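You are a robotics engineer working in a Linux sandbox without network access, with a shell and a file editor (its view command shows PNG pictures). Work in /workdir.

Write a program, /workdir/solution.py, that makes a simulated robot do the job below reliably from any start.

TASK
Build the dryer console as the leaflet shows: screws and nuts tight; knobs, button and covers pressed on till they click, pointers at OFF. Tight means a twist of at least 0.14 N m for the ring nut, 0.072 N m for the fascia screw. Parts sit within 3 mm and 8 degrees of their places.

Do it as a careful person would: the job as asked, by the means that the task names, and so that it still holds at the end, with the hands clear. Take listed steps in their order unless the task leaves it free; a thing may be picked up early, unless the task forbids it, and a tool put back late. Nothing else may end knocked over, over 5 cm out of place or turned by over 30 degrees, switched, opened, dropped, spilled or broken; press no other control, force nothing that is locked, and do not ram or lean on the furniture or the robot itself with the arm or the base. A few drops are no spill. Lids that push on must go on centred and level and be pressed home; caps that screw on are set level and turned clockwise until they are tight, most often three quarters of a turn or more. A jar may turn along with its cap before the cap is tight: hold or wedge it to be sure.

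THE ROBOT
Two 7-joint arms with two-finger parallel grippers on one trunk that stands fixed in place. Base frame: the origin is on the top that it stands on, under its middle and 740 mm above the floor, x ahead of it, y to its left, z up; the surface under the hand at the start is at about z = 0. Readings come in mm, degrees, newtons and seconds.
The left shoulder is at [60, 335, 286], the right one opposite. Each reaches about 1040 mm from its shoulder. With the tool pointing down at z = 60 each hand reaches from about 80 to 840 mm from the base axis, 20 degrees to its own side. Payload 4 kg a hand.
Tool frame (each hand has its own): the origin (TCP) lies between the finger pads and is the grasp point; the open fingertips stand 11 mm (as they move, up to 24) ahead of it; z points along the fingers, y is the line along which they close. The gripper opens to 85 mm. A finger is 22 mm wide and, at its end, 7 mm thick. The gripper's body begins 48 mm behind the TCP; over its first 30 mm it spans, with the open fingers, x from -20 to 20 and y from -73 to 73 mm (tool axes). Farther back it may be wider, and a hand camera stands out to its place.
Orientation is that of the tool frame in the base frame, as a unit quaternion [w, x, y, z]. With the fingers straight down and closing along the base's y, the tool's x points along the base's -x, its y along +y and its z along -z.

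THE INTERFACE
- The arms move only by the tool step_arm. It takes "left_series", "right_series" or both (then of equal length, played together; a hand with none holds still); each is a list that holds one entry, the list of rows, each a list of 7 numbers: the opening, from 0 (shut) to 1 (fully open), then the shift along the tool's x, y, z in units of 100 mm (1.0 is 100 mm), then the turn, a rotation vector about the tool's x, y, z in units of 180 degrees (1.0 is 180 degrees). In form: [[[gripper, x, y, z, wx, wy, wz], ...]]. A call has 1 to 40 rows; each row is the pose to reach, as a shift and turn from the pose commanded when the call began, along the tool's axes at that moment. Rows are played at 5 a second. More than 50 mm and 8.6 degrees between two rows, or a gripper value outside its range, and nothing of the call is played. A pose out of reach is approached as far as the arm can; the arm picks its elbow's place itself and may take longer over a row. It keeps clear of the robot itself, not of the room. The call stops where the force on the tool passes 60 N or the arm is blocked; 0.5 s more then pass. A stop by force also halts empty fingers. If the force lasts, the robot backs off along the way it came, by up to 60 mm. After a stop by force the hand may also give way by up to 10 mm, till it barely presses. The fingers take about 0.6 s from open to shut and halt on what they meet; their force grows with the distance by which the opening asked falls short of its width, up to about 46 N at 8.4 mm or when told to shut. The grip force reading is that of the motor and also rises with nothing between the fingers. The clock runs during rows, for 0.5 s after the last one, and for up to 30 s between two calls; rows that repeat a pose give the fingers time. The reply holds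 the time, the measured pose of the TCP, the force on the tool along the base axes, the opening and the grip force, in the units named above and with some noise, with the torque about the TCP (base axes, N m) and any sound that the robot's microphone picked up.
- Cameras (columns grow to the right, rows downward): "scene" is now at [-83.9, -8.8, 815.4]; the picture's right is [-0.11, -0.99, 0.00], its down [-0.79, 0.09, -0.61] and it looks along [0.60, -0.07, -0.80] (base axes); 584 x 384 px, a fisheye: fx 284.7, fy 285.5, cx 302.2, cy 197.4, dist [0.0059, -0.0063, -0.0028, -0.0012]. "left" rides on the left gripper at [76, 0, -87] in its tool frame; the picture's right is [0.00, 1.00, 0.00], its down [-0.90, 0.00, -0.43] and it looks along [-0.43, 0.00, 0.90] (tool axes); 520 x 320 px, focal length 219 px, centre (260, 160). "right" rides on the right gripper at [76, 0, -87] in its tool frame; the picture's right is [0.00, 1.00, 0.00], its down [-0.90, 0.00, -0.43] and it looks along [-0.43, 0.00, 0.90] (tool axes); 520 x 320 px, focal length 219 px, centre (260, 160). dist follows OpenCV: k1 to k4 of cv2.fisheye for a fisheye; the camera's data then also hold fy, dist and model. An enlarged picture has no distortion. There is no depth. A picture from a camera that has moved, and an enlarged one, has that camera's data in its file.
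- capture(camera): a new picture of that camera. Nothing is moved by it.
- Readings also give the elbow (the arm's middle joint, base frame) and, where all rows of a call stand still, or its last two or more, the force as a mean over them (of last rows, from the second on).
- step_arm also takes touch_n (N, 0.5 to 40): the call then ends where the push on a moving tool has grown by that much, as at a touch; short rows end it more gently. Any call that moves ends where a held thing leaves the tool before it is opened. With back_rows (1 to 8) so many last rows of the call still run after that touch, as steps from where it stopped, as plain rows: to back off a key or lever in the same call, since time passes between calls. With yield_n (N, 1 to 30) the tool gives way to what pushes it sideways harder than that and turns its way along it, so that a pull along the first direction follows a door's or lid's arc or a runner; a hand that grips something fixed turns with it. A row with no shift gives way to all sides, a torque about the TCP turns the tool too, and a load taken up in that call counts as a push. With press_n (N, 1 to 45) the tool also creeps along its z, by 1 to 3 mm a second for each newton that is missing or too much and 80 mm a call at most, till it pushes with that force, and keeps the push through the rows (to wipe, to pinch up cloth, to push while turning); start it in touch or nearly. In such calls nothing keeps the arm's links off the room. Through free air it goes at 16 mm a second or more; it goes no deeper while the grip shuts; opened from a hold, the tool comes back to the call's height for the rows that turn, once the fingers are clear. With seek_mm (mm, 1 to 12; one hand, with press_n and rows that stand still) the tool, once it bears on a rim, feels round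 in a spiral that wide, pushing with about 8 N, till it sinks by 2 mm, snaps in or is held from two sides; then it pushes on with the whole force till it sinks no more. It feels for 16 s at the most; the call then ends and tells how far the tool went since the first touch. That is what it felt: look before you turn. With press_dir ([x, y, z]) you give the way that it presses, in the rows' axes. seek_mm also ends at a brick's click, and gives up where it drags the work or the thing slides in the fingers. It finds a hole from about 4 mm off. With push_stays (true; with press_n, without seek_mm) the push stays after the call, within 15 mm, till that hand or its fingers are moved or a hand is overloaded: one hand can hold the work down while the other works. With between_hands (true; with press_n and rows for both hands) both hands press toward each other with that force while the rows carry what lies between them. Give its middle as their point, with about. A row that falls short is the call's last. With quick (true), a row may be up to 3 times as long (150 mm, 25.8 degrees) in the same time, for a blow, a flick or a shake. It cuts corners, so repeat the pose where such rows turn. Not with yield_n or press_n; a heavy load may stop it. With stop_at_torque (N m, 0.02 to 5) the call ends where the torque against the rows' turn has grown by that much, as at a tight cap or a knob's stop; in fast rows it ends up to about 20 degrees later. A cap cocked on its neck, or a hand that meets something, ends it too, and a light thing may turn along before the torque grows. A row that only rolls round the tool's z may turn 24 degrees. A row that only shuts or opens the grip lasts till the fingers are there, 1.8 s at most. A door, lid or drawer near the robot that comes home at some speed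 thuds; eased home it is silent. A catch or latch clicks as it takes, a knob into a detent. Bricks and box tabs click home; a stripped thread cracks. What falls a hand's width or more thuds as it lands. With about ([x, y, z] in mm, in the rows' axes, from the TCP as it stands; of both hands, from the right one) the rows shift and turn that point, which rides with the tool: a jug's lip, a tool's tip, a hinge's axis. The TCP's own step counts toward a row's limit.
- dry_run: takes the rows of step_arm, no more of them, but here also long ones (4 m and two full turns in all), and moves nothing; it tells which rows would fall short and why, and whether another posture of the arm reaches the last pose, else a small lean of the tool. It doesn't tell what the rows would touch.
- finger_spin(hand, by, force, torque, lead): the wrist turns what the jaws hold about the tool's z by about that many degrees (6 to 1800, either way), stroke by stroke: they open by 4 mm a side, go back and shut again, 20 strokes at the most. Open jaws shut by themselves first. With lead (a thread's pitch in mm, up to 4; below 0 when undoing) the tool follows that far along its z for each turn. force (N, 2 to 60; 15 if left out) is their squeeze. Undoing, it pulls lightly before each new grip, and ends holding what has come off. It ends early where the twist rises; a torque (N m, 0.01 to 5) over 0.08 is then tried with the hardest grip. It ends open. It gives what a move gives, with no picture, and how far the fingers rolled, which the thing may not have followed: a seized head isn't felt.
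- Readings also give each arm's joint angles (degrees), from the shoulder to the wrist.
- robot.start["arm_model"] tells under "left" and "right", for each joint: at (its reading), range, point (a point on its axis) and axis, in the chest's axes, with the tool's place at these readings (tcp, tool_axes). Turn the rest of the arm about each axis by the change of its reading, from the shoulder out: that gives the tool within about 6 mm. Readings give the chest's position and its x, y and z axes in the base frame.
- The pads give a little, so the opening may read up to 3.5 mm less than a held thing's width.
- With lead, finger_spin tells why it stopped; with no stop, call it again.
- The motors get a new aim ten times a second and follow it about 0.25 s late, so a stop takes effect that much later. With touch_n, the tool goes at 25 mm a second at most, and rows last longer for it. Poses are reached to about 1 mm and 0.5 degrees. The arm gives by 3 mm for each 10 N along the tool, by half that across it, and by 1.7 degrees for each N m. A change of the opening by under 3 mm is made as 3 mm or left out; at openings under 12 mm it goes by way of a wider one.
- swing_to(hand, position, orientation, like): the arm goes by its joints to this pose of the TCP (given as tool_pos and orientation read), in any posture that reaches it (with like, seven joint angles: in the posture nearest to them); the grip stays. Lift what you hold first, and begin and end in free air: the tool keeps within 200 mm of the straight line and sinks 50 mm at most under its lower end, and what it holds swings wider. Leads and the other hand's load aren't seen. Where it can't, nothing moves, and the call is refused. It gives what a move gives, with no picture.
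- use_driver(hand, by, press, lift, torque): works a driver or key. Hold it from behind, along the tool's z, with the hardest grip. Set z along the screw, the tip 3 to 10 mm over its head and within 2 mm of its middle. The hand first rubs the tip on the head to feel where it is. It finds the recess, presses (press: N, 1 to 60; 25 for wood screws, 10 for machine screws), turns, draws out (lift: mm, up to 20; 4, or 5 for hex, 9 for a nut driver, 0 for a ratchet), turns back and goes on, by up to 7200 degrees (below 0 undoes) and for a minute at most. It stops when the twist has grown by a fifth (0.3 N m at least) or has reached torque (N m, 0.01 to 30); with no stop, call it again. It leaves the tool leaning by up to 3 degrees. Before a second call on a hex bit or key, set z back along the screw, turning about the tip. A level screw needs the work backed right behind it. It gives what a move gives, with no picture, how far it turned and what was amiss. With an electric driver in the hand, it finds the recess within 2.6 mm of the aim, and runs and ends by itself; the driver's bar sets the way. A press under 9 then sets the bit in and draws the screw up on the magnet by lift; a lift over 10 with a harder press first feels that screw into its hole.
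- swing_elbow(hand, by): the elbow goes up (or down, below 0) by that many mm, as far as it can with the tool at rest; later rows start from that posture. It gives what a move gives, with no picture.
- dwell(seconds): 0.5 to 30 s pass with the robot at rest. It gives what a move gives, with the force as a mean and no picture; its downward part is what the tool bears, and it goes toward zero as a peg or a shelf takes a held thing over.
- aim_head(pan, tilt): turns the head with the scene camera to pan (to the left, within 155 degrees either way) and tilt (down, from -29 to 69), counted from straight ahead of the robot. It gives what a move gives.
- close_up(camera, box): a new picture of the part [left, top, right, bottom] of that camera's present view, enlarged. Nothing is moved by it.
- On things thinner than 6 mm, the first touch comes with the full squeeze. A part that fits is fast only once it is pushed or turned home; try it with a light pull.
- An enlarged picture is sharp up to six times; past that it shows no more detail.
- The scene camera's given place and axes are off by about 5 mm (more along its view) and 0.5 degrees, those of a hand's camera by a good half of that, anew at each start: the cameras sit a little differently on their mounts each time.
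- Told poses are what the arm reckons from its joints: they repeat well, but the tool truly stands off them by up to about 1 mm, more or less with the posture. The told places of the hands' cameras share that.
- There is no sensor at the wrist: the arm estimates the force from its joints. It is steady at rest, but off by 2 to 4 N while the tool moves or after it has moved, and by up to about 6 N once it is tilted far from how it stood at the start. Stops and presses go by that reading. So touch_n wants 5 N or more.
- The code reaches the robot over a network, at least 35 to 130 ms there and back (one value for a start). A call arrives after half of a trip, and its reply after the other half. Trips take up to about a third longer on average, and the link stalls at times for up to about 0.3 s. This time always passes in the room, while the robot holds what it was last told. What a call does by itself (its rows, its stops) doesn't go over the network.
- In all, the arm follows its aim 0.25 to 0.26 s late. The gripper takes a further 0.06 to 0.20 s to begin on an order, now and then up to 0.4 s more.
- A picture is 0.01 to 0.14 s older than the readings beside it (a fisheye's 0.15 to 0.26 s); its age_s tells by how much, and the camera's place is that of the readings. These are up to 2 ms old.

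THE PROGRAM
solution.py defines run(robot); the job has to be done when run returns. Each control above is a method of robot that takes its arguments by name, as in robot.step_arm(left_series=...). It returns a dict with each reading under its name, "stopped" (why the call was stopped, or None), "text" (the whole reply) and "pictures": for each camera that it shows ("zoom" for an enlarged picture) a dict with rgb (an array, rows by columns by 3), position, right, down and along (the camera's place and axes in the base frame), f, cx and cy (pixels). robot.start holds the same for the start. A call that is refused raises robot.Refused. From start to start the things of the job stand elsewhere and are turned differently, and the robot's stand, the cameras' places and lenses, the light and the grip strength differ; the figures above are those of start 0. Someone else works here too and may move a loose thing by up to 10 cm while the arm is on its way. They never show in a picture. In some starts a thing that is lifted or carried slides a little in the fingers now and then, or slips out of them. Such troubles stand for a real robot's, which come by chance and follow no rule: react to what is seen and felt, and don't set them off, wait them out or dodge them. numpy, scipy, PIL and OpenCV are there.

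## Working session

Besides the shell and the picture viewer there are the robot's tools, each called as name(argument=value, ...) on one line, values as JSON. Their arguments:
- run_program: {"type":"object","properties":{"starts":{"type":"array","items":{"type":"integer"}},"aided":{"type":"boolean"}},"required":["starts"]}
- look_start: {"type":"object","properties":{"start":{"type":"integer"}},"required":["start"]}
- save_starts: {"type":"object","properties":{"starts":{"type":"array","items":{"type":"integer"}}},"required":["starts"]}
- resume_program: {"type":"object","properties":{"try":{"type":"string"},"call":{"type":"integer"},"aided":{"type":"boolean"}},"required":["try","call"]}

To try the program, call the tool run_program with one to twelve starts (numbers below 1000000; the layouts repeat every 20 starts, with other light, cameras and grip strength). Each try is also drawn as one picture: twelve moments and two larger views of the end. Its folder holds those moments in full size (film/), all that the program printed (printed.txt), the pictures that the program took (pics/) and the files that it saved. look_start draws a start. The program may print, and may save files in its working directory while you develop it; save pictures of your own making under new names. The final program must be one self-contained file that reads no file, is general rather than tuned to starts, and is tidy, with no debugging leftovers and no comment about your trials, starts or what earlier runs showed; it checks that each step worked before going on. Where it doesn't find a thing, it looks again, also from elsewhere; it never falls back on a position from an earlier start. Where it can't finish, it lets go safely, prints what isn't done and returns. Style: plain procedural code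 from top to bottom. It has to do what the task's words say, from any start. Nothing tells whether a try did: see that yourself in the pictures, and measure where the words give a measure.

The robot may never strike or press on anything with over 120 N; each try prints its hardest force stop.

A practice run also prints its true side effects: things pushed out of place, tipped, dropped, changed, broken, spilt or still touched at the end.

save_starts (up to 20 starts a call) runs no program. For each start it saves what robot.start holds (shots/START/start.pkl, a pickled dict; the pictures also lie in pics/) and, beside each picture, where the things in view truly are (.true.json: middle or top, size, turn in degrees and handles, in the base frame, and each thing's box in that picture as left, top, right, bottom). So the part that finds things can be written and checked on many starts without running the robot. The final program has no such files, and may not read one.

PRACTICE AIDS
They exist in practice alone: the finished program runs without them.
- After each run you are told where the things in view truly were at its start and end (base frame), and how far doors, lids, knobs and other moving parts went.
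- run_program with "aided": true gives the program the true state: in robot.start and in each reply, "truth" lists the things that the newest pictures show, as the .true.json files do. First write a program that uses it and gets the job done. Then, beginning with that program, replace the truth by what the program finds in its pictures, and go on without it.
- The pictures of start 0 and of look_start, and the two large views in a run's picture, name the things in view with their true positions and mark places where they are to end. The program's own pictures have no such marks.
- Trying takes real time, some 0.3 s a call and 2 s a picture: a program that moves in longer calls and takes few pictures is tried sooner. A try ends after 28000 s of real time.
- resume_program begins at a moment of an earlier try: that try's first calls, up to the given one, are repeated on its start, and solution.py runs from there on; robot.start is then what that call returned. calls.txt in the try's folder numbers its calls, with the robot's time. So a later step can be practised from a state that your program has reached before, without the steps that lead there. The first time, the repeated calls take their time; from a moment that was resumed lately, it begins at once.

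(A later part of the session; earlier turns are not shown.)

```bash
cd /workdir; cat src/c_motion.py src/d_vision.py
```

```text
# ---------------------------------------------------------------- moving the arms

def note(reply):
    READINGS.update({key: value for key, value in reply.items() if key.startswith(HANDS)})
    if "left the tool" in (reply.get("stopped") or ""):
        raise Mishap("it slipped from the fingers")
    return reply


def tool(hand):
    w, x, y, z = READINGS[hand + "_orientation"]
    pose = shift(*READINGS[hand + "_tool_pos"])
    pose[:3, :3] = Rotation.from_quat([x, y, z, w]).as_matrix()
    return pose


def opening(hand):
    return READINGS[hand + "_grip_width"]


def azimuth(hand, point):
    return bearing(np.asarray(point)[:2] - SHOULDER[hand][:2])


def hand_pose(point, yaw, lean=(0., 0.)):
    """Fingers down; at yaw 180 the camera is on the far side. lean is a level rotation vector."""
    return shift(*point) @ turn(*lean) @ turn(z=yaw) @ DOWN


def hand_terms(hand, pose):
    """Point, yaw and lean of a pose, the yaw counted so that no move passes the wrist's end stop."""
    axis = np.cross([0, 0, -1.], pose[:3, 2])
    lean = axis[:2] / max(np.linalg.norm(axis), 1e-9) * tilt_of(pose @ DOWN)
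    yaw = yaw_of(turn(*-lean) @ pose @ DOWN)
    ahead = azimuth(hand, carry(pose, [0, 0, -WRIST_TO_TCP]))
    return np.r_[pose[:3, 3], ahead + (yaw - ahead) % 360, lean]


def awkwardness(hand, pose):
    """How far the wrist is rolled from the middle of its range."""
    return abs(wrap(hand_terms(hand, pose)[3] - azimuth(hand, pose[:3, 3]) - 180))


def at_ease(hand, point):
    """Fingers down at a point, with the wrist in the middle of its range."""
    return hand_pose(point, 180 + azimuth(hand, point))


def lies_over(pose):
    return tilt_of(pose @ DOWN) > 30


def arm_pose(hand, joints):
    a, b, c, d, e, f, g = joints * SIDE[hand] ** np.arange(1, 8)
    return shift(*SHOULDER[hand]) @ turn(z=-a) @ turn(y=b) @ shift(z=UPPER_ARM) @ turn(z=c) @ turn(y=d) \
        @ shift(z=FOREARM) @ turn(z=e) @ turn(y=f) @ shift(z=WRIST_TO_TCP) @ turn(z=g + 180)


def joints_for(hand, pose):
    """The joint angles that reach a pose with the elbow up; a hand that lies over may have its wrist bent back."""
    span = carry(pose, [0, 0, -WRIST_TO_TCP]) - SHOULDER[hand]
    bend = np.arccos(np.clip((span @ span - UPPER_ARM ** 2 - FOREARM ** 2) / (2 * UPPER_ARM * FOREARM), -1, 1))
    pitch = np.arctan2(np.hypot(*span[:2]), span[2]) - np.arctan2(FOREARM * np.sin(bend), UPPER_ARM + FOREARM * np.cos(bend))
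    wrist = inverse(turn(z=bearing(span)) @ turn(y=np.degrees(pitch + bend))) @ pose @ turn(z=180)
    wrist = Rotation.from_matrix(wrist[:3, :3]).as_euler("ZYZ", degrees=True) * [SIDE[hand], 1, SIDE[hand]]
    if lies_over(pose):
        wrist = min(wrist, wrap(wrist * [1, -1, 1] + [180, 0, 180]), key=lambda angles: abs(angles).max())
    return np.r_[-SIDE[hand] * bearing(span), np.degrees(pitch), 0, np.degrees(bend), wrist]


def slack(hand, pose):
    """How many degrees the joint that is nearest to its end has left at a pose; below 0 the pose is out of reach."""
    joints = joints_for(hand, pose)
    return min(joints[3] - 22, *([170, 100, 170, 140, 170, 113, 170 if lies_over(pose) else 360] - abs(joints)))


def play(robot, hand, poses, grips=None, **options):
    """Plays poses that are given in the tool's present frame."""
    grips = grips or [GRIP[hand]] * len(poses)
    GRIP[hand] = grips[-1]
    rows = [[grip / 85] + (as_vector(pose) / [100, 100, 100, 180, 180, 180]).tolist() for grip, pose in zip(grips, poses)]
    return note(robot.step_arm(**{hand + "_series": [rows]}, **options))


def path_through(hand, poses, step=45.):
    """Straight lines from the first pose through the others, as hand terms at most step mm and 8 degrees apart."""
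    here, path = hand_terms(hand, poses[0]), []
    roll, wrist = here[3] - azimuth(hand, here) - 180, -SIDE[hand] * READINGS[hand + "_joint angles"][6]
    if abs(roll) > 130 and roll * wrist < 0:
        here[3] -= 360 * np.sign(roll)
    for pose in poses[1:]:
        way = hand_terms(hand, pose) - here
        if abs(wrap(way[3])) < 35:
            way[3] = wrap(way[3])
        count = int(max(np.linalg.norm(way[:3]) / step, (abs(way[3]) + np.linalg.norm(way[4:])) / 8)) + 1
        path += [here + way * (i + 1) / count for i in range(count)]
        here = here + way
    return path


def move(robot, hand, *goals, grip=None, step=45., rest=0, **options):
    """Goes through the goals in straight lines."""
    if grip is not None:
        GRIP[hand] = float(np.clip(grip, 0, 85))
    path = path_through(hand, [tool(hand), *goals], step)
    path += path[-1:] * rest
    while True:
        count, back = 1, inverse(tool(hand))
        while count < min(40, len(path)) and abs(path[count][3] - path[0][3]) < 140:
            count += 1
        reply = play(robot, hand, [back @ hand_pose(t[:3], t[3], t[4:]) for t in path[:count]], **options)
        path = path[count:]
        if not path or reply["stopped"] or "out of reach" in reply["text"]:
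            return reply


def set_grip(robot, hand, width, rows=1):
    GRIP[hand] = float(np.clip(width, 0, 85))
    play(robot, hand, [np.eye(4)] * rows)
    return opening(hand)


def swing(robot, hand, goal):
    """Brings the arm by its joints to a pose with the elbow up, in stages that keep the TCP near the straight line."""
    first, last, origin = np.array(READINGS[hand + "_joint angles"]), joints_for(hand, goal), tool(hand)[:3, 3]
    count, bearers = int(abs(last - first).max() / 45) + 1, np.eye(7)[:, [0, 1, 3]]
    for share in np.arange(1, count + 1) / count:
        joints, point = first + share * (last - first), origin + share * (goal[:3, 3] - origin)
        joints += bearers @ least_squares(lambda by: arm_pose(hand, joints + bearers @ by)[:3, 3] - point, np.zeros(3)).x
        x, y, z, w = Rotation.from_matrix(arm_pose(hand, joints)[:3, :3]).as_quat().tolist()
        try:
            note(robot.swing_to(hand=hand, position=point.tolist(), orientation=[w, x, y, z], like=joints.tolist()))
        except robot.Refused:
            raise Mishap(f"the {hand} arm can't swing round there") from None
# ---------------------------------------------------------------- pictures

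def camera_pose(picture):
    u, _, v = np.linalg.svd(np.c_[picture["right"], picture["down"], picture["along"]])
    pose = shift(*picture["position"])
    pose[:3, :3] = u @ v
    return pose


def make_view(picture, hand):
    """A picture with the measured pose of its camera; covers lists what stands in the way."""
    pose = camera_pose(picture) @ inverse(MOUNT[hand]["told"])
    return dict(rgb=picture["rgb"], f=picture["f"], centre=np.array([picture["cx"], picture["cy"]]), tool=pose,
                camera=pose @ MOUNT[hand]["true"], covers=[(pose, solid(gripper_blocks(opening(hand))))],
                image=cv2.GaussianBlur(np.sqrt(picture["rgb"].astype(np.float32) + 6) * 16, (0, 0), .8), fields={})


def snap(robot, hand, target, zoom):
    """A picture from a hand's camera, enlarged round a point in the room."""
    point = carry(inverse(tool(hand) @ MOUNT[hand]["true"]), target)
    size, half = MOUNT[hand]["size"], MOUNT[hand]["size"] / 2 / zoom
    middle = np.clip(point[:2] / max(point[2], 1) * MOUNT[hand]["f"] + size / 2, half, size - half)
    reply = robot.close_up(camera=hand, box=np.r_[middle - half, middle + half].round().tolist())
    return make_view(reply["pictures"]["zoom"], hand)


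def panorama(robot, hand):
    """The camera's whole view at twice its size: four enlarged quarters, each given the whole view's exposure."""
    whole = robot.capture(camera=hand)["pictures"][hand]["rgb"].astype(np.float32)
    w, h = (MOUNT[hand]["size"] / 2).astype(int).tolist()
    rgb, tiles = np.zeros((4 * h, 4 * w, 3), np.uint8), []
    for x, y in ((0, 0), (w, 0), (0, h), (w, h)):
        tiles.append(robot.close_up(camera=hand, box=[x, y, x + w, y + h])["pictures"]["zoom"])
        small, quarter = cv2.resize(tiles[-1]["rgb"], (w, h), interpolation=cv2.INTER_AREA), whole[y:y + h, x:x + w]
        unclipped = np.maximum(small, quarter).max(2) <= max(240, np.percentile(np.maximum(small, quarter), 30))
        gain = np.median((quarter[unclipped] + 1) / (small[unclipped] + 1.), axis=0)
        rgb[2 * y:2 * y + 2 * h, 2 * x:2 * x + 2 * w] = np.clip(tiles[-1]["rgb"] * gain, 0, 255)
    return make_view(dict(tiles[0], rgb=rgb), hand)


def project(view, points):
    seen = carry(inverse(view["camera"]), points)
    return seen[..., :2] / np.maximum(seen[..., 2:], 1) * view["f"] + view["centre"]


def sample(image, pixels, kind=cv2.INTER_LINEAR):
    return cv2.remap(image, (pixels - .5).astype(np.float32), None, kind)


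def scale_at(view, pose):
    """Pixels for each mm."""
    return view["f"] / max(carry(inverse(view["camera"]), pose[:3, 3])[2], 60)


def hidden(points, eye, shape, inset=.4):
    ray = eye - points
    ray[abs(ray) < 1e-9] = 1e-9
    result = np.zeros(len(points), bool)
    for block in shape["blocks"]:
        a, b = (np.array(block[0::2]) + inset - points) / ray, (np.array(block[1::2]) - inset - points) / ray
        result |= np.maximum(np.minimum(a, b).max(1), 0) < np.minimum(np.maximum(a, b).min(1), 1)
    for x, y, r, z0, z1 in shape["drums"]:
        span = np.sort(np.clip((np.array([z0 + inset, z1 - inset]) - points[:, 2:]) / ray[:, 2:], 0, 1))
        offset = points[:, :2] - [x, y]
        nearest = np.clip(-(offset * ray[:, :2]).sum(1) / (ray[:, :2] ** 2).sum(1), span[:, 0], span[:, 1])
        result |= (span[:, 1] > span[:, 0]) & (np.linalg.norm(offset + nearest[:, None] * ray[:, :2], axis=1) < r - inset)
    return result


def in_sight(view, points, border=5):
    pixels = project(view, points)
    result = (pixels > border).all(1) & (pixels < np.array(view["rgb"].shape[1::-1]) - border).all(1)
    for pose, shape in view["covers"]:
        back = inverse(pose @ shape["rest"])
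        result &= ~hidden(carry(back, points), carry(back, view["camera"][:3, 3]), shape, -.3)
    return result


def outline(shape, eye):
    """The edges of a shape that face an eye, with the flanks of its drums."""
    edges = [shape["edges"]]
    for x, y, r, z0, z1 in shape["drums"]:
        spread = np.arccos(min(r / np.hypot(eye[0] - x, eye[1] - y), 1.))
        for a in np.arctan2(eye[1] - y, eye[0] - x) + np.array([-spread, spread]):
            foot = np.array([x + r * np.cos(a), y + r * np.sin(a), 0])
            edges.append(line(foot + [0, 0, z0], foot + [0, 0, z1], min(2., r / 3), .6))
    edges = np.vstack(edges)
    return edges[~hidden(edges[:, :3], eye, shape)]


def visible_edges(view, shape, pose):
    """Points of the shape that the view shows, with their pixels and the edges' normals there."""
    edges = outline(shape, carry(inverse(pose @ shape["rest"]), view["camera"][:3, 3]))
    edges = np.c_[carry(shape["rest"], edges[:, :3]), edges[:, 3:] @ shape["rest"][:3, :3].T]
    edges = edges[in_sight(view, carry(pose, edges[:, :3]))]
    pixels = project(view, carry(pose, edges[:, :3]))
    along = project(view, carry(pose, edges[:, :3] + .1 * edges[:, 3:])) - pixels
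    normals = along[:, ::-1] * [-1, 1] / (np.linalg.norm(along, axis=1, keepdims=True) + 1e-12)
    new = view["is_new"](pixels, normals) if "is_new" in view else slice(None)
    return edges[new, :3], pixels[new], normals[new]


def apart_from(view, known, reach):
    """The view in which edges don't count that run within so many pixels of those of known things."""
    def marks(pixels, normals):
        return np.c_[pixels / reach, 1.5 * doubled(normals)]

    tree = cKDTree(np.vstack([marks(*visible_edges(view | dict(covers=[]), shape, pose)[1:]) for pose, shape in known]))
    return view | dict(covers=view["covers"][:1] + known, is_new=lambda *edges: tree.query(marks(*edges), distance_upper_bound=1)[0] > 1)


def doubled(normals):
    return np.stack([normals[..., 0] ** 2 - normals[..., 1] ** 2, 2 * normals[..., 0] * normals[..., 1]], -1)


def edge_field(image):
    """Thin edges, each pixel a vector of up to unit length at twice the angle of the edge's normal."""
    gx, gy = (cv2.Sobel(image, cv2.CV_32F, *order, scale=1 / 8) for order in ((1, 0), (0, 1)))
    field = np.dstack([(gx * gx - gy * gy).sum(2), 2 * (gx * gy).sum(2)])
    power = np.linalg.norm(field, axis=2) + 1e-6
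    angle = np.arctan2(field[..., 1], field[..., 0]) / 2
    grid, normal = np.dstack(np.indices(power.shape)[::-1]) + .5, np.dstack([np.cos(angle), np.sin(angle)])
    crest = (power >= sample(power, grid + normal)) & (power > sample(power, grid - normal))
    return field * (crest * np.clip((np.sqrt(power) - 1.5) / 4, 0, 1) / power)[..., None].astype(np.float32)


def spread(field, blur):
    return cv2.GaussianBlur(field, (0, 0), blur) * np.float32(2.5 * blur)


def field_of(view, blur):
    fields = view["fields"]
    if 0 not in fields:
        fields[0] = edge_field(view["image"])
    if blur not in fields:
        fields[blur] = spread(fields[0], blur)
    return fields[blur]


# ---------------------------------------------------------------- fitting shapes to pictures

def match(view, shape, pose):
    """The share of a shape's visible edges that the picture bears out, 0 to 1; those across the others must agree too."""
    _, pixels, normals = visible_edges(view, shape, pose)
    if len(pixels) < 15:
        return 0.
    blur = float(np.clip(np.round(.4 * scale_at(view, pose), 1), 1., 2.))
    directions = doubled(normals)
    agreement = np.clip((sample(field_of(view, blur), pixels[None])[0] * directions).sum(1), 0, 1)
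    alike = directions[::4] @ directions.T
    across = agreement[alike[(alike > .9).sum(1).argmax()] < .5]
    return float(min(agreement.mean(), 1.7 * across.sum() / max(len(across), 6)))


def explore(sights, pose, sigma, count=900, blurs=(1., .6, .4)):
    """The best of many poses that are drawn round the given one, sigma being their spread."""
    best, width = np.zeros(6), np.array(sigma, float)
    for blur_mm in blurs:
        trials = best + np.vstack([np.zeros(6), RANDOM.normal(size=(count, 6)) * width])
        turns = Rotation.from_rotvec(trials[:, 3:], degrees=True).as_matrix()
        score = -.002 * ((trials / sigma) ** 2).sum(1)
        for view, shape in sights:
            points, _, normals = visible_edges(view, shape, pose @ as_pose(best))
            if len(points) < 15:
                continue
            chosen = RANDOM.permutation(len(points))[:250]
            pixels = project(view, carry(pose, points[chosen] @ turns.transpose(0, 2, 1) + trials[:, None, :3]))
            blur = float(max(1., np.round(blur_mm * scale_at(view, pose @ shift(*points.mean(0))))))
            agreement = (sample(field_of(view, blur), pixels) * doubled(normals[chosen])).sum(2)
            score += np.clip(agreement, -.3, 1).mean(1) / len(sights)
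        best, width, count = trials[score.argmax()], width * .35, 900
    return pose @ as_pose(best)


def nearest_edges(view, pixels, normals, reach):
    """How far along each normal the picture has an edge, and how sure that is."""
    steps = np.arange(-np.ceil(reach) - 1, np.ceil(reach) + 1.1, .5)
    across = pixels[:, None] + steps[:, None] * normals[:, None]
    profile = sum(sample(view["image"], across + side * normals[:, None, ::-1] * [1, -1], cv2.INTER_CUBIC)
                  for side in (-1.5, 0, 1.5)) / 3
    slope = np.linalg.norm(profile[:, 2:] - profile[:, :-2], axis=2)
    before, here, after = slope[:, :-2], slope[:, 1:-1], slope[:, 2:]
    peaks = here * ((here >= after) & (here > before))
    index = np.arange(len(pixels)), (np.sqrt(peaks) * np.exp(-(steps[2:-2] / reach) ** 2)).argmax(1)
    bend = np.minimum(before[index] - 2 * here[index] + after[index], -1e-6)
    return steps[2:-2][index[1]] + np.clip(.25 * (before - after)[index] / bend, -.5, .5), np.clip((peaks[index] - 2) / 6, 0, 1)


def refine(sights, pose, prior, sigma, reaches=(1.2, .8, .5, .5), noise=.3):
    """Least squares on the edges of (view, shape) pairs, with a pull toward the prior pose."""
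    nudges = [as_pose(.01 * row) for row in np.eye(6)]
    for reach in reaches:
        slopes, errors, weights, limits = [np.zeros((0, 6))], [[]], [[]], [[]]
        for view, shape in sights:
            points, pixels, normals = visible_edges(view, shape, pose)
            if len(points) < 8:
                continue
            scale = scale_at(view, pose @ shift(*points.mean(0)))
            reach_px = max(reach * scale, 1.5)
            offsets, sure = nearest_edges(view, pixels, normals, reach_px)
            moved = [((project(view, carry(pose @ nudge, points)) - pixels) * normals).sum(1) for nudge in nudges]
            slopes.append(np.transpose(moved) / .01 / scale)
            errors.append(offsets / scale)
            weights.append(sure / noise ** 2)
            limits.append(np.full(len(points), .35 * reach_px / scale))
        slopes, errors, weights, limits = map(np.concatenate, (slopes, errors, weights, limits))
        pull, drift, change = np.array(sigma, float) ** -2, as_vector(inverse(prior) @ pose), np.zeros(6)
        for _ in range(6):
            trust = weights / (1 + ((errors - slopes @ change) / limits) ** 2)
            change = np.linalg.solve(slopes.T @ (slopes * trust[:, None]) + np.diag(pull), slopes.T @ (trust * errors) - pull * drift)
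        pose = pose @ as_pose(change)
    return pose


def fit(view, shape, prior, sigma, axes=None):
    """The pose of a shape that stands near the prior one, and how well it matches; sigma is along and about the axes."""
    axes = prior if axes is None else axes
    offset = inverse(axes) @ prior
    sights = [(view, shape | dict(rest=offset @ shape["rest"]))]
    blurs = (1., .6, .4) if max(sigma[:3]) < 3.5 else (2.5, 1.5, 1., .6, .4)
    pose = refine(sights, explore(sights, axes, sigma, 300 * len(blurs), blurs), axes, sigma)
    return pose @ offset, match(*sights[0], pose)


def match_of(result):
    return result[1]


def finger_sight(robot, hand, width, zoom):
    """A picture of the fingertips, and their outline in the frame of the camera as it is told."""
    width = set_grip(robot, hand, width, 2) if abs(width - opening(hand)) > 1 else opening(hand)
    view = snap(robot, hand, carry(tool(hand), [0, 0, tip_length(width) - 8]), zoom)
    view.update(camera=np.eye(4), covers=[])
    edges, back = finger_shape(width)["edges"], inverse(MOUNT[hand]["told"])
    return view, make_shape([np.c_[carry(back, edges[:, :3]), edges[:, 3:] @ back[:3, :3].T]])


def fit_fingers(sights):
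    """The error in a camera's mounting, and how well the fingers' outline then matches."""
    results = []
    for depth in (-7, 0, 7):
        error = explore(sights, shift(z=depth), [2.5, 2.5, 3.5, .01, .01, .01], 6000, (.5, .3, .2))
        error = refine(sights, error, np.eye(4), [2, 2, 4, .3, .3, .3], (.6, .5, .3, .2, .2), .1)
        results.append((error, min(match(view, shape, error) for view, shape in sights)))
    return max(results, key=match_of)


def mount_as_told(robot, hand):
    picture = robot.start["pictures"][hand]
    told = inverse(tool(hand)) @ camera_pose(picture)
    told[:3, :3] = (turn(y=-25.5) @ turn(z=90))[:3, :3]
    MOUNT[hand] = dict(told=told, true=told, f=picture["f"], size=np.array(picture["rgb"].shape[1::-1], float))


def calibrate(robot, hand):
    """Measures how the camera sits on its hand, from the outline of the hand's own fingers."""
    for attempt in range(4):
        error, quality = fit_fingers([finger_sight(robot, hand, 85, 2.6), finger_sight(robot, hand, 30, 5.)])
        if quality > .55:
            MOUNT[hand]["true"] = MOUNT[hand]["told"] @ inverse(error)
            return
        move(robot, hand, shift(x=40) @ tool(hand) @ turn(z=20))
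    raise Trouble(f"the {hand} camera doesn't show its fingers")
```

```bash
cd /workdir; cat src/e_search.py src/f_world.py
```

```text
# ---------------------------------------------------------------- finding things

# Bounds on red over green, blue over green, and brightness over that of the whole picture.
COLOURS = {"white": (.9, 1.22, .78, 1.08, 1.05, 9), "blue": (0, .97, 1.12, 9, 0, 9), "green": (0, .95, 0, .86, 0, 9),
           "orange": (1.2, 1.9, 0, .78, .7, 9), "red": (1.7, 99, .5, 1.3, 0, 9), "dark": (.85, 1.28, .76, 1.2, 0, .85),
           "grey": (.88, 1.22, .78, 1.12, .65, 9), "cream": (.97, 1.26, .7, .97, .9, 9)}


def coloured(rgb, colour, light=None):
    r, g, b = np.moveaxis(rgb.astype(np.float32) + 1, -1, 0)
    low, high = COLOURS[colour][0::2], COLOURS[colour][1::2]
    values = [r / g, b / g] + ([(r + g + b) / 3 / light] if light else [])
    return np.all([(value > lo) & (value < hi) for value, lo, hi in zip(values, low, high)], axis=0)


def light_of(view):
    return float(np.median(view["rgb"][:int(.6 * len(view["rgb"]))], axis=(0, 1)).mean())


def colour_share(view, shape, pose, light=None):
    dabs = carry(pose, shape["dabs"])
    shown = in_sight(view, dabs)
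    right = coloured(sample(view["rgb"], project(view, dabs)[None]), shape["colour"], light)[0] & shown
    return right.sum() / max(shown.sum() if shape["size"] > 100 else len(dabs), 1)


def on_plane(view, pixels, z):
    rays = np.c_[(np.array(pixels, float) - view["centre"]) / view["f"], np.ones(len(pixels))] @ view["camera"][:3, :3].T
    eye = view["camera"][:3, 3]
    return eye + rays * ((z - eye[2]) / np.minimum(rays[:, 2], -.2))[:, None]


def from_above(view, z, cell):
    """What the view shows of the level z, as a map: its points, colours and edges, and where it is seen."""
    key = z, cell, len(view["covers"])
    if key not in view["fields"]:
        h, w = view["rgb"].shape[:2]
        corners = on_plane(view, [(0, 0), (w, 0), (0, h), (w, h)], z)[:, :2]
        low, high = np.maximum(corners.min(0), WORK_AREA[0]), np.minimum(corners.max(0), WORK_AREA[1])
        x, y = np.meshgrid(*(np.arange(a, max(b, a + 9 * cell), cell) for a, b in zip(low, high)))
        points = np.dstack([x, y, np.full_like(x, z)])
        coarse = points[1::3, 1::3]
        seen = in_sight(view, coarse.reshape(-1, 3), 2).reshape(coarse.shape[:2]).astype(np.uint8)
        seen = cv2.erode(cv2.resize(seen, x.shape[::-1], interpolation=cv2.INTER_NEAREST), np.ones((3, 3)))
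        pixels, density = project(view, points), cell * scale_at(view, shift(*points.mean((0, 1))))
        image = cv2.GaussianBlur(view["image"], (0, 0), .35 * density) if density > 1.5 else view["image"]
        field = spread(edge_field(sample(image, pixels)) * seen[..., None], 1.1)
        view["fields"][key] = points, sample(view["rgb"], pixels), field, seen > 0
    return view["fields"][key]


def stamp(points, values, cell, radius):
    """Points with their values, laid into a square kernel."""
    kernel = np.zeros((2 * radius + 1, 2 * radius + 1), np.float32)
    column, row = (np.round(points[:, :2] / cell).astype(int) + radius).T
    np.add.at(kernel, (row, column), values / len(points))
    return kernel


def anywhere(_):
    return True


def candidates(view, shape, foot, count, where):
    """The level poses at which a shape's edges and colour best fit the view; where tells which places count."""
    cell = shape["cell"]
    points, rgb, field, seen = from_above(view, foot + shape["face"], cell)
    edges = shape["edges"][(abs(shape["edges"][:, 2] - shape["face"]) < 3) & (abs(shape["edges"][:, 5]) < .5)]
    radius = int(shape["size"] / cell) + 3
    paint = (coloured(rgb, shape["colour"], light_of(view)) & seen).astype(np.float32) if shape["colour"] else None
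    if paint is not None and cv2.blur(paint, (7, 7)).max() < .4:
        return []
    best, best_yaw = np.full(points.shape[:2], -1., np.float32), np.zeros(points.shape[:2])
    for yaw in np.arange(0, max(shape["period"], 1), np.degrees(1.6 * cell / shape["size"])) if shape["period"] else [0.]:
        places, normals = carry(turn(z=yaw), edges[:, :3]), -doubled(carry(turn(z=yaw), edges[:, 3:]))
        score = sum(cv2.filter2D(field[..., i], -1, stamp(places, normals[:, i], cell, radius), borderType=cv2.BORDER_CONSTANT)
                    for i in (0, 1))
        if paint is not None:
            dabs = stamp(carry(turn(z=yaw), shape["dabs"]), np.ones(len(shape["dabs"])), cell, radius)
            score *= .2 + .8 * cv2.filter2D(paint, -1, dabs, borderType=cv2.BORDER_CONSTANT)
        best_yaw[score > best] = yaw
        best = np.maximum(best, score)
    return [upright([*points[peak][:2], foot], 90 + wrap(best_yaw[peak] - 90, shape["period"] or 1))
            for peak in peaks(best * where(points), .12, count, min(shape["size"] / 2, 12) / cell)]


def middle_of(name, pose):
    return carry(pose, [0, 0, SHAPES[name]["face"] * .6])


def tab_share(view, name, pose):
    """How much of a switch's brass key tab shows where the pose puts it."""
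    dabs = np.array([(x, TAB_Y[name] + y, 16.3) for x in (-4, 0, 4) for y in (0, 1.5)])
    shown = ~hidden(dabs, carry(inverse(pose), view["camera"][:3, 3]), SHAPES[name]) & in_sight(view, carry(pose, dabs))
    r, g, b = sample(view["rgb"], project(view, carry(pose, dabs))[None])[0].T + 1.
    return float(np.where(shown, (b < .55 * g) & (r > g) & (r < 1.8 * g), .35).mean())


def pointer_angle(view, pose):
    """The angle from a knob's y to the white bar on its top."""
    angles, radii = np.meshgrid(np.radians(np.arange(360.)), np.arange(5, 12.5, .5))
    spots = np.dstack([-radii * np.sin(angles), radii * np.cos(angles), 26 + 0 * radii])
    light = np.median(sample(view["image"], project(view, carry(pose, spots))).sum(2), axis=0)
    near = abs(wrap(np.arange(360.) - light.argmax())) < 25
    weights = np.maximum(light - (light.max() + np.median(light)) / 2, 0) * near
    return np.degrees(np.angle(weights @ np.exp(1j * angles[0])))


def fit_part(view, name, prior, sigma, axes=None):
    """Like fit, with the part's tab or pointer turned to where the picture shows it."""
    pose, quality = fit(view, SHAPES[name], prior, sigma, axes)
    if name in TAB_Y:
        turns = np.arange(0, 360, SHAPES[name]["period"])
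        pose = max((pose @ turn(z=yaw) for yaw in turns), key=lambda turned: tab_share(view, name, turned))
    if name == "control knob":
        pose = pose @ turn(z=pointer_angle(view, pose))
    return pose, quality


def search(view, name, foot, count, where=anywhere):
    """All upright things of a name that the view shows, as (pose, match) and the best first."""
    shape, found = SHAPES[name], []
    for guess in candidates(view, shape, foot, count, where):
        turns = (0, 180) if name in KEYED and shape["size"] > 100 else (0,)
        pose, quality = max((fit_part(view, name, guess @ turn(z=yaw), shape["play"]) for yaw in turns), key=match_of)
        if quality > .45 and (not shape["colour"] or colour_share(view, shape, pose, light_of(view)) > .5):
            found.append((pose, quality))
    return sorted(found, key=match_of, reverse=True)


def search_leaflet(view):
    """The leaflet's stand, found by the left corner of its white foot; the outermost fit comes first."""
    points, rgb, _, seen = from_above(view, 5., 2.5)
    paper = (rgb[..., 2] > 1.35 * np.median(rgb[..., 2][seen])) & seen
    _, labels, stats, _ = cv2.connectedComponentsWithStats(cv2.morphologyEx(paper.astype(np.uint8), cv2.MORPH_OPEN, np.ones((2, 2))))
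    found = []
    for label in 1 + np.argsort(-stats[1:, cv2.CC_STAT_AREA])[:5]:
        spots = points[labels == label]
        corner = spots[(spots @ [1, .6, 0]).argmax()] * [1, 1, 0]
        for yaw in range(70, 111, 10):
            found.append(fit(view, SHAPES["leaflet"], upright(corner, yaw), [4, 4, .5, .3, .1, 4]))
    return sorted((result for result in found if result[1] > .75), key=lambda result: -result[0][:3, 3] @ [1, .6, 0])


def peaks(score, least, count, spacing):
    """Row and column of the highest peaks in a map."""
    found = []
    while len(found) < count and score.max() > least:
        found.append(np.unravel_index(score.argmax(), score.shape))
        cv2.circle(score, (int(found[-1][1]), int(found[-1][0])), int(spacing), -1., -1)
    return found


def specks(view, z, cell, colour=None):
    """The places where something some ten cells wide stands out from what is round it: by its colour, or on bare ground."""
    points, rgb, _, seen = from_above(view, z, cell)
    ground = cv2.medianBlur(rgb, 21)
    bare = seen & (ground[..., 0] > .9 * ground[..., 1]) & (ground.mean(2) > .4 * light_of(view))
    counts = seen & coloured(rgb, colour, light_of(view)) if colour else cv2.erode(bare.astype(np.uint8), np.ones((3, 3)))
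    contrast = np.linalg.norm(np.sqrt(rgb.astype(np.float32)) - np.sqrt(ground.astype(np.float32)), axis=2)
    contrast = cv2.GaussianBlur(contrast * counts, (0, 0), 2.5)
    steps = ring(13, 0, step=3.)[:13, :2].round().astype(int)
    score = contrast - 1.3 * np.max([np.minimum(np.roll(contrast, step, (0, 1)), np.roll(contrast, -step, (0, 1))) for step in steps], 0)
    if colour:
        score *= 3 / (1 + ((points - view["camera"][:3, 3])[..., :2] ** 2).sum(2) / 200 ** 2)
    return [points[peak] for peak in peaks(score, .5, 12, 9)]


def resting(name, attitude):
    """The pose of a part that lies in that attitude on the level 0, with its middle over the origin."""
    return shift(*-middle_of(name, attitude)[:2], -carry(attitude, SHAPES[name]["edges"][:, :3])[:, 2].min()) @ attitude


def evidence(view, shape, pose, blur, offsets):
    """How much more of a shape's outline the picture bears out than chance would, at each of the offsets in pixels."""
    _, pixels, normals = visible_edges(view, shape, pose)
    if len(pixels) < 15:
        return np.zeros(len(offsets))
    scale = scale_at(view, pose)
    distinct = np.unique((pixels / (2.5 * scale)).round() @ [1, 1000], return_index=True)[1]
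    field = sample(field_of(view, float(max(1., np.round(blur * scale)))), pixels[distinct] + offsets[:, None])
    return (np.clip((field * doubled(normals[distinct])).sum(2), 0, 1) - .3).sum(1)


def fit_leaning(view, name, prior):
    return fit_part(view, name, prior, [2, 2, 3.4, 5, 5, 4], shift(*middle_of(name, prior)))


def fit_tumbled(view, name, point, levels):
    """The pose and match of a part that leans or lies anyhow on one of the levels, about in line with a point."""
    shape, results, period = SHAPES[name], [], int(SHAPES[name]["period"]) or 1
    steps = np.array(list(product(range(-20, 21, 2), range(-20, 21, 2), [0])))
    for level, tilt, spin in product(levels, range(0, 181, 15), range(0, period, 45)):
        rest = raised(resting(name, turn(y=tilt) @ turn(z=spin)), level)
        middle = on_plane(view, project(view, [point]), middle_of(name, rest)[2])[0]
        offsets = project(view, middle + steps) - project(view, middle)
        poses = [upright([*middle[:2], 0], yaw) @ rest for yaw in range(0, 360 if tilt % 180 else min(period, 45), 10)]
        scores = np.array([evidence(view, shape, pose, 1.3, offsets) for pose in poses])
        results.append((shift(*steps[scores.max(0).argmax()]) @ poses[scores.max(1).argmax()], scores.max()))
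    results.sort(key=match_of)
    for count in (16, 6, 2):
        results = [fit_leaning(view, name, pose) for pose, _ in results[-count:]]
        results.sort(key=lambda result: evidence(view, shape, result[0], .5, np.zeros((1, 2))))
    pose, quality = results[-1]
    painted = colour_share(view, shape | dict(dabs=shape["dabs"] * [.8, .8, .7]), pose) > .4
    return pose, float(painted * min(quality, evidence(view, shape, pose, .5, np.zeros((1, 2)))[0] / (shape["size"] + 12)))


def screw_outline(view, pose, z, cell, radius):
    """A map round a screw's middle of the distance from its outline, as the camera throws that on the level z."""
    mask, middle = np.zeros((2 * radius + 1, 2 * radius + 1), np.uint8), carry(pose, [0, 0, 8])[:2]
    for rings in (((1.6, 0), (2.4, 1.3), (2.4, 10.7)), ((4.45, 10.7), (4.45, 13.7), (3.5, 14.8))):
        points = np.vstack([ring(r, height, step=1.)[:, :3] for r, height in rings])
        spots = (on_plane(view, project(view, carry(pose, points)), z)[:, :2] - middle) / cell + radius
        cv2.fillConvexPoly(mask, cv2.convexHull(np.round(spots * 16).astype(np.int32)), 1, shift=4)
    distance = cv2.distanceTransform(1 - mask, cv2.DIST_L2, 5) - cv2.distanceTransform(mask, cv2.DIST_L2, 5)
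    return cv2.GaussianBlur(distance + .5, (0, 0), 1) * cell


def fit_lying_screw(view, point, level, pull):
    """The pose and match of a screw that lies near a point; each mm away from that counts against it by pull."""
    cell, radius, z = .3, 45, level + 3.7
    x, y = np.meshgrid(*(middle + np.arange(-95, 96) * cell for middle in point[:2]))
    points = np.dstack([x, y, np.full_like(x, z)])
    blur = max(.7, .6 * cell * scale_at(view, shift(*point)))
    logs = np.log(sample(cv2.GaussianBlur(view["rgb"].astype(np.float32), (0, 0), blur), project(view, points)) + 12)
    light, tint = logs.mean(2), cv2.GaussianBlur(logs[..., 0] - logs[..., 2], (0, 0), 1)

    # Steel is speckled, or greyer than the ground.
    ground = np.median(tint[35:-35, 35:-35])
    speckle = np.clip((np.sqrt(abs(cv2.cornerMinEigenVal(light, 5))) - .015) / .04, 0, 1)
    steel = np.clip((ground - tint - .04) / .08, speckle, 1) * (tint > min(-.15, ground - .2)) * (tint < max(.45, ground - .1))
    field, results = spread(edge_field(logs * 40), .8), []
    for yaw in range(0, 360, 6):
        distance = screw_outline(view, upright([*point[:2], level], yaw) @ shift(x=-4) @ LYING_SCREW, z, cell, radius)
        inside, outside, rim = distance < 0, (distance > .8) & (distance < 3.5), abs(distance) < .2
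        normals = np.dstack(np.gradient(distance)[::-1])
        normals = doubled(normals / (np.linalg.norm(normals, axis=2, keepdims=True) + 1e-9)) * rim[..., None] / rim.sum()
        score = sum(cv2.matchTemplate(image.astype(np.float32), kernel.astype(np.float32), cv2.TM_CCORR)
                    for image, kernel in ((steel, inside / inside.sum() - outside / outside.sum()), (field, 1.5 * normals)))
        score -= pull * np.hypot(x - point[0], y - point[1])[radius:-radius, radius:-radius]
        corner = np.unravel_index(score.argmax(), score.shape)
        pose = upright([*points[corner[0] + radius, corner[1] + radius, :2], level], yaw) @ shift(x=-4) @ LYING_SCREW
        results.append((pose, score.max(), *(tuple((np.argwhere(region) + corner).T) for region in (distance < -.6, outside))))

    # Unlike print and the corners of things, a screw lies by itself and has grey glints.
    pose, score, inside, outside = max(results, key=match_of)
    glints = tint[inside][light[inside] >= np.percentile(light[inside], 80)].mean()
    score += .6 * speckle[inside].mean() - steel[outside].mean() - 4 * max(0, glints - ground + (.08 if level > TRAY_Z else -.06))
    return pose, float(.42 * score)
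# ---------------------------------------------------------------- what stands where

def things(but=None):
    """Pose and shape of all that has been seen."""
    return [(pose, SHAPES[name]) for name, pose in PLACE.items()] + \
           [(part["pose"], SHAPES[part["name"]]) for part in LOOSE if part is not but and part["match"] > .55]


def update_console():
    """Makes the fitted parts pieces of the housing's shape; the fascia's edges count once its screws hold it."""
    housing = SHAPES["housing"]
    housing.update(housing_shape())
    WANTED.update(Counter(name for name, _ in STEPS))
    for name, seat in FITTED:
        part, (x, y, z) = SHAPES[name], seat[:3, 3]
        WANTED[name] -= 1
        housing["blocks"] += [np.add(block, [x, x, y, y, z, z]) for block in part["blocks"]]
        housing["drums"] += [np.add(drum, [x, y, 0, z, z]) for drum in part["drums"]]
        housing["edges"] = np.vstack([housing["edges"], part["edges"] + [x, y, z, 0, 0, 0]])
        if name == "fascia":
            housing["edges"] = housing["edges"][(abs(housing["edges"][:, :3]) > [222, 29, FASCIA_Z]).any(1)]
        if name == "fascia screw" and not WANTED[name]:
            housing["edges"] = np.vstack([housing["edges"], SHAPES["fascia"]["edges"] + [0, 0, RIM_Z, 0, 0, 0]])


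def lies_on(name, point, hx, hy):
    return name in PLACE and (abs(carry(inverse(PLACE[name]), point)[..., :2]) < [hx, hy]).all(-1)


def on_console(point):
    return lies_on("housing", point, 230, 36)


def level_at(point):
    """The height of the surface under a point."""
    if on_console(point):
        return RIM_Z if WANTED["fascia"] else FASCIA_Z
    return TRAY_Z if any(lies_on(tray, point, *SHAPES[tray]["extent"]) for tray in TRAYS.values()) else 0.


def clearance(points, obstacles):
    """How far the nearest of the points stays from the obstacles, 20 mm at most."""
    least = 20.
    for pose, shape in obstacles:
        local = carry(inverse(pose @ shape["rest"]), points)
        local = local[np.linalg.norm(local[:, :2], axis=1) < 1.5 * shape["size"] + 20]
        if not len(local):
            continue
        for block in shape["blocks"]:
            least = min(least, np.maximum(block[0::2] - local, local - block[1::2]).max(1).min())
        for x, y, r, _, top in shape["drums"]:
            least = min(least, np.maximum(np.linalg.norm(local[:, :2] - [x, y], axis=1) - r, local[:, 2] - top).min())
    return least


def remember(name, pose, quality):
    """Notes a loose part, unless something that matches better stands in its place."""
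    rivals = [part for part in LOOSE if np.linalg.norm(middle_of(part["name"], part["pose"]) - middle_of(name, pose))
              < min(SHAPES[name]["size"], SHAPES[part["name"]]["size"], 25) * .8 + 2]
    if all(part["name"] == name or part["match"] < quality for part in rivals):
        for part in rivals:
            forget(part)
        LOOSE.append(dict(name=name, pose=pose, match=quality))


def forget(part):
    LOOSE[:] = [other for other in LOOSE if other is not part]


def set_fixture(name, pose):
    """Notes where a large thing stands; what lies on the housing goes along with it."""
    for part in LOOSE if name == "housing" else []:
        if on_console(part["pose"][:3, 3]):
            part["pose"] = pose @ inverse(PLACE[name]) @ part["pose"]
    PLACE[name] = pose


def levelled(pose, z):
    return upright([*pose[:2, 3], z], yaw_of(pose))


def settled(name, pose):
    """A pose made level, and put on what the part stands on if it is about that high."""
    level = level_at(pose[:3, 3])
    level = REST_Z if name == "fascia" and level < RIM_Z else level
    return levelled(pose, level if abs(pose[2, 3] - level) < 3.5 else pose[2, 3])


def note_fixture(view, name):
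    """Checks that a large thing is still where it was, or else searches the view for it."""
    if name in PLACE and fit(view, SHAPES[name], PLACE[name], [2, 2, 1, .2, .2, .4])[1] > .45:
        return
    for pose, quality in search_leaflet(view) if name == "leaflet" else search(view, name, 0., 2):
        side = carry(inverse(PLACE["housing"]), pose[:3, 3])[0] if "housing" in PLACE else 0
        if quality > .5 and {TRAYS["left"]: side > 0, TRAYS["right"]: side < 0}.get(name, True):
            return set_fixture(name, levelled(pose, 0.))


def note_parts(view):
    """Searches the table and the trays in a wide view for the parts that are still wanted."""
    fixtures = [(pose, SHAPES[name]) for name, pose in PLACE.items()]
    if "housing" in PLACE:
        fixtures.append((PLACE["housing"], SHAPES["housing"] | solid([(-230, 230, -36, 36, 0, FASCIA_Z)])))
    view = view | dict(covers=view["covers"] + fixtures)
    for name, count in WANTED.items():
        if count and name != "fascia screw":
            for pose, quality in search(view, name, REST_Z if name == "fascia" else TRAY_Z, count + 2)[::-1]:
                if name != "fascia" and tilt_of(pose) < 2.5:
                    pose = levelled(pose, level_at(pose[:3, 3]))
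                if clearance(carry(pose, SHAPES[name]["dabs"]), fixtures) > -2 and not on_console(pose[:3, 3]):
                    remember(name, pose, quality)
    for pose, quality in search(view, "post", TRAY_Z, 6):
        if lies_on("knob tray", pose[:3, 3], *SHAPES["knob tray"]["extent"]):
            remember("post", pose, quality)


def is_fitted(name, pose):
    """Whether what looks like a loose part is one that has been fitted there."""
    middle = shift(*middle_of(name, pose))
    return any(apart(PLACE["housing"] @ seat, middle) < (18 if other == name else 10) for other, seat in FITTED
               if other == name or (tilt_of(pose) > 45 and other != "fascia"))


def promise(part):
    """How well a part matched, with more for one on the console or a tray and less for each attempt that failed there."""
    failures = sum(name == part["name"] and apart(pose, part["pose"]) < 20 for name, pose in FAILED)
    level = level_at(part["pose"][:3, 3])
    return part["match"] + (.1 * (level > 0) + .3 * (level > TRAY_Z) if part["match"] > .55 else -.2) - .1 * failures


def all_found(name):
    return sum(part["name"] == name and min(part["match"], promise(part)) > .6 for part in LOOSE) >= WANTED[name]


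def note_strays(view, name):
    """Searches the console in a wide view for a part that has been left on it."""
    view = view | dict(covers=view["covers"] + [(PLACE["housing"], SHAPES["housing"])])
    feet = {SEAT_Z[name] + HANDLING[name][key] for key in ("stop", "mouth")} | {FLOOR_Z if WANTED["fascia"] else FASCIA_Z}
    for pose, quality in sorted((found for foot in feet for found in search(view, name, foot, 4, on_console)), key=match_of):
        if quality > .55 and not is_fitted(name, pose):
            remember(name, pose, quality)


def seek_tumbled(view, name, point, but=None):
    """The pose and match of a part that has come to lie anyhow, about in line with a point."""
    level = level_at(on_plane(view, project(view, [point]), RIM_Z)[0])
    levels = {RIM_Z: (FLOOR_Z + 1, 14., RIM_Z - 3), FASCIA_Z: (TRAY_Z, FASCIA_Z)}.get(level, [level + 1])
    pose, quality = fit_tumbled(apart_from(view, things(but), 3 * scale_at(view, shift(*point))), name, point, levels)
    return pose, quality * (not is_fitted(name, pose))


def note_tumbled(robot, hand, view, name):
    """Looks closely at what has a part's colour in a wide view, till the part is found however it lies."""
    shape = SHAPES[name]
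    others = [thing for thing in things() if thing[1] is not SHAPES["housing"]]
    for point in specks(view | dict(covers=view["covers"] + others), 0., min(shape["size"], 35) / 6.5, shape["colour"]):
        if all_found(name):
            break
        pose, quality = seek_tumbled(snap(robot, hand, point, 150 / max(shape["size"], 30)), name, point)
        if quality > .48:
            remember(name, pose, quality)


def note_screws(robot, hand, view, thorough):
    """Looks closely at the specks in a wide view, and if need be all over the console, till the screws are found."""
    name = "fascia screw"
    others = [(pose, shape) for pose, shape in things() if shape is not SHAPES[name]]
    view = view | dict(covers=view["covers"] + others)
    points = specks(view, TRAY_Z, 1.)
    if thorough:
        patches = carry(PLACE["housing"], list(product(range(-216, 217, 27), (-17, 17), [FASCIA_Z + 3])))
        points += [point for point in patches[in_sight(view, patches)] if apart(shift(*point), view["camera"]) < 190]
    for point in points:
        if all_found(name):
            break
        close = snap(robot, hand, point, 6.)
        close["covers"] += others
        pose, quality = fit(close, SHAPES["post"], upright(point, 0), [5, 5, .1, .01, .01, .01])
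        if quality > .6 and not on_console(point):
            remember("post", pose, quality)
            continue
        pose, quality = fit_lying_screw(close, point, level_at(point), .003)
        if quality > .47 and in_sight(close, carry(pose, [[0, 0, 5], [0, 0, SCREW_HEAD]])).all() and not is_fitted(name, pose):
            remember(name, pose, quality)
```

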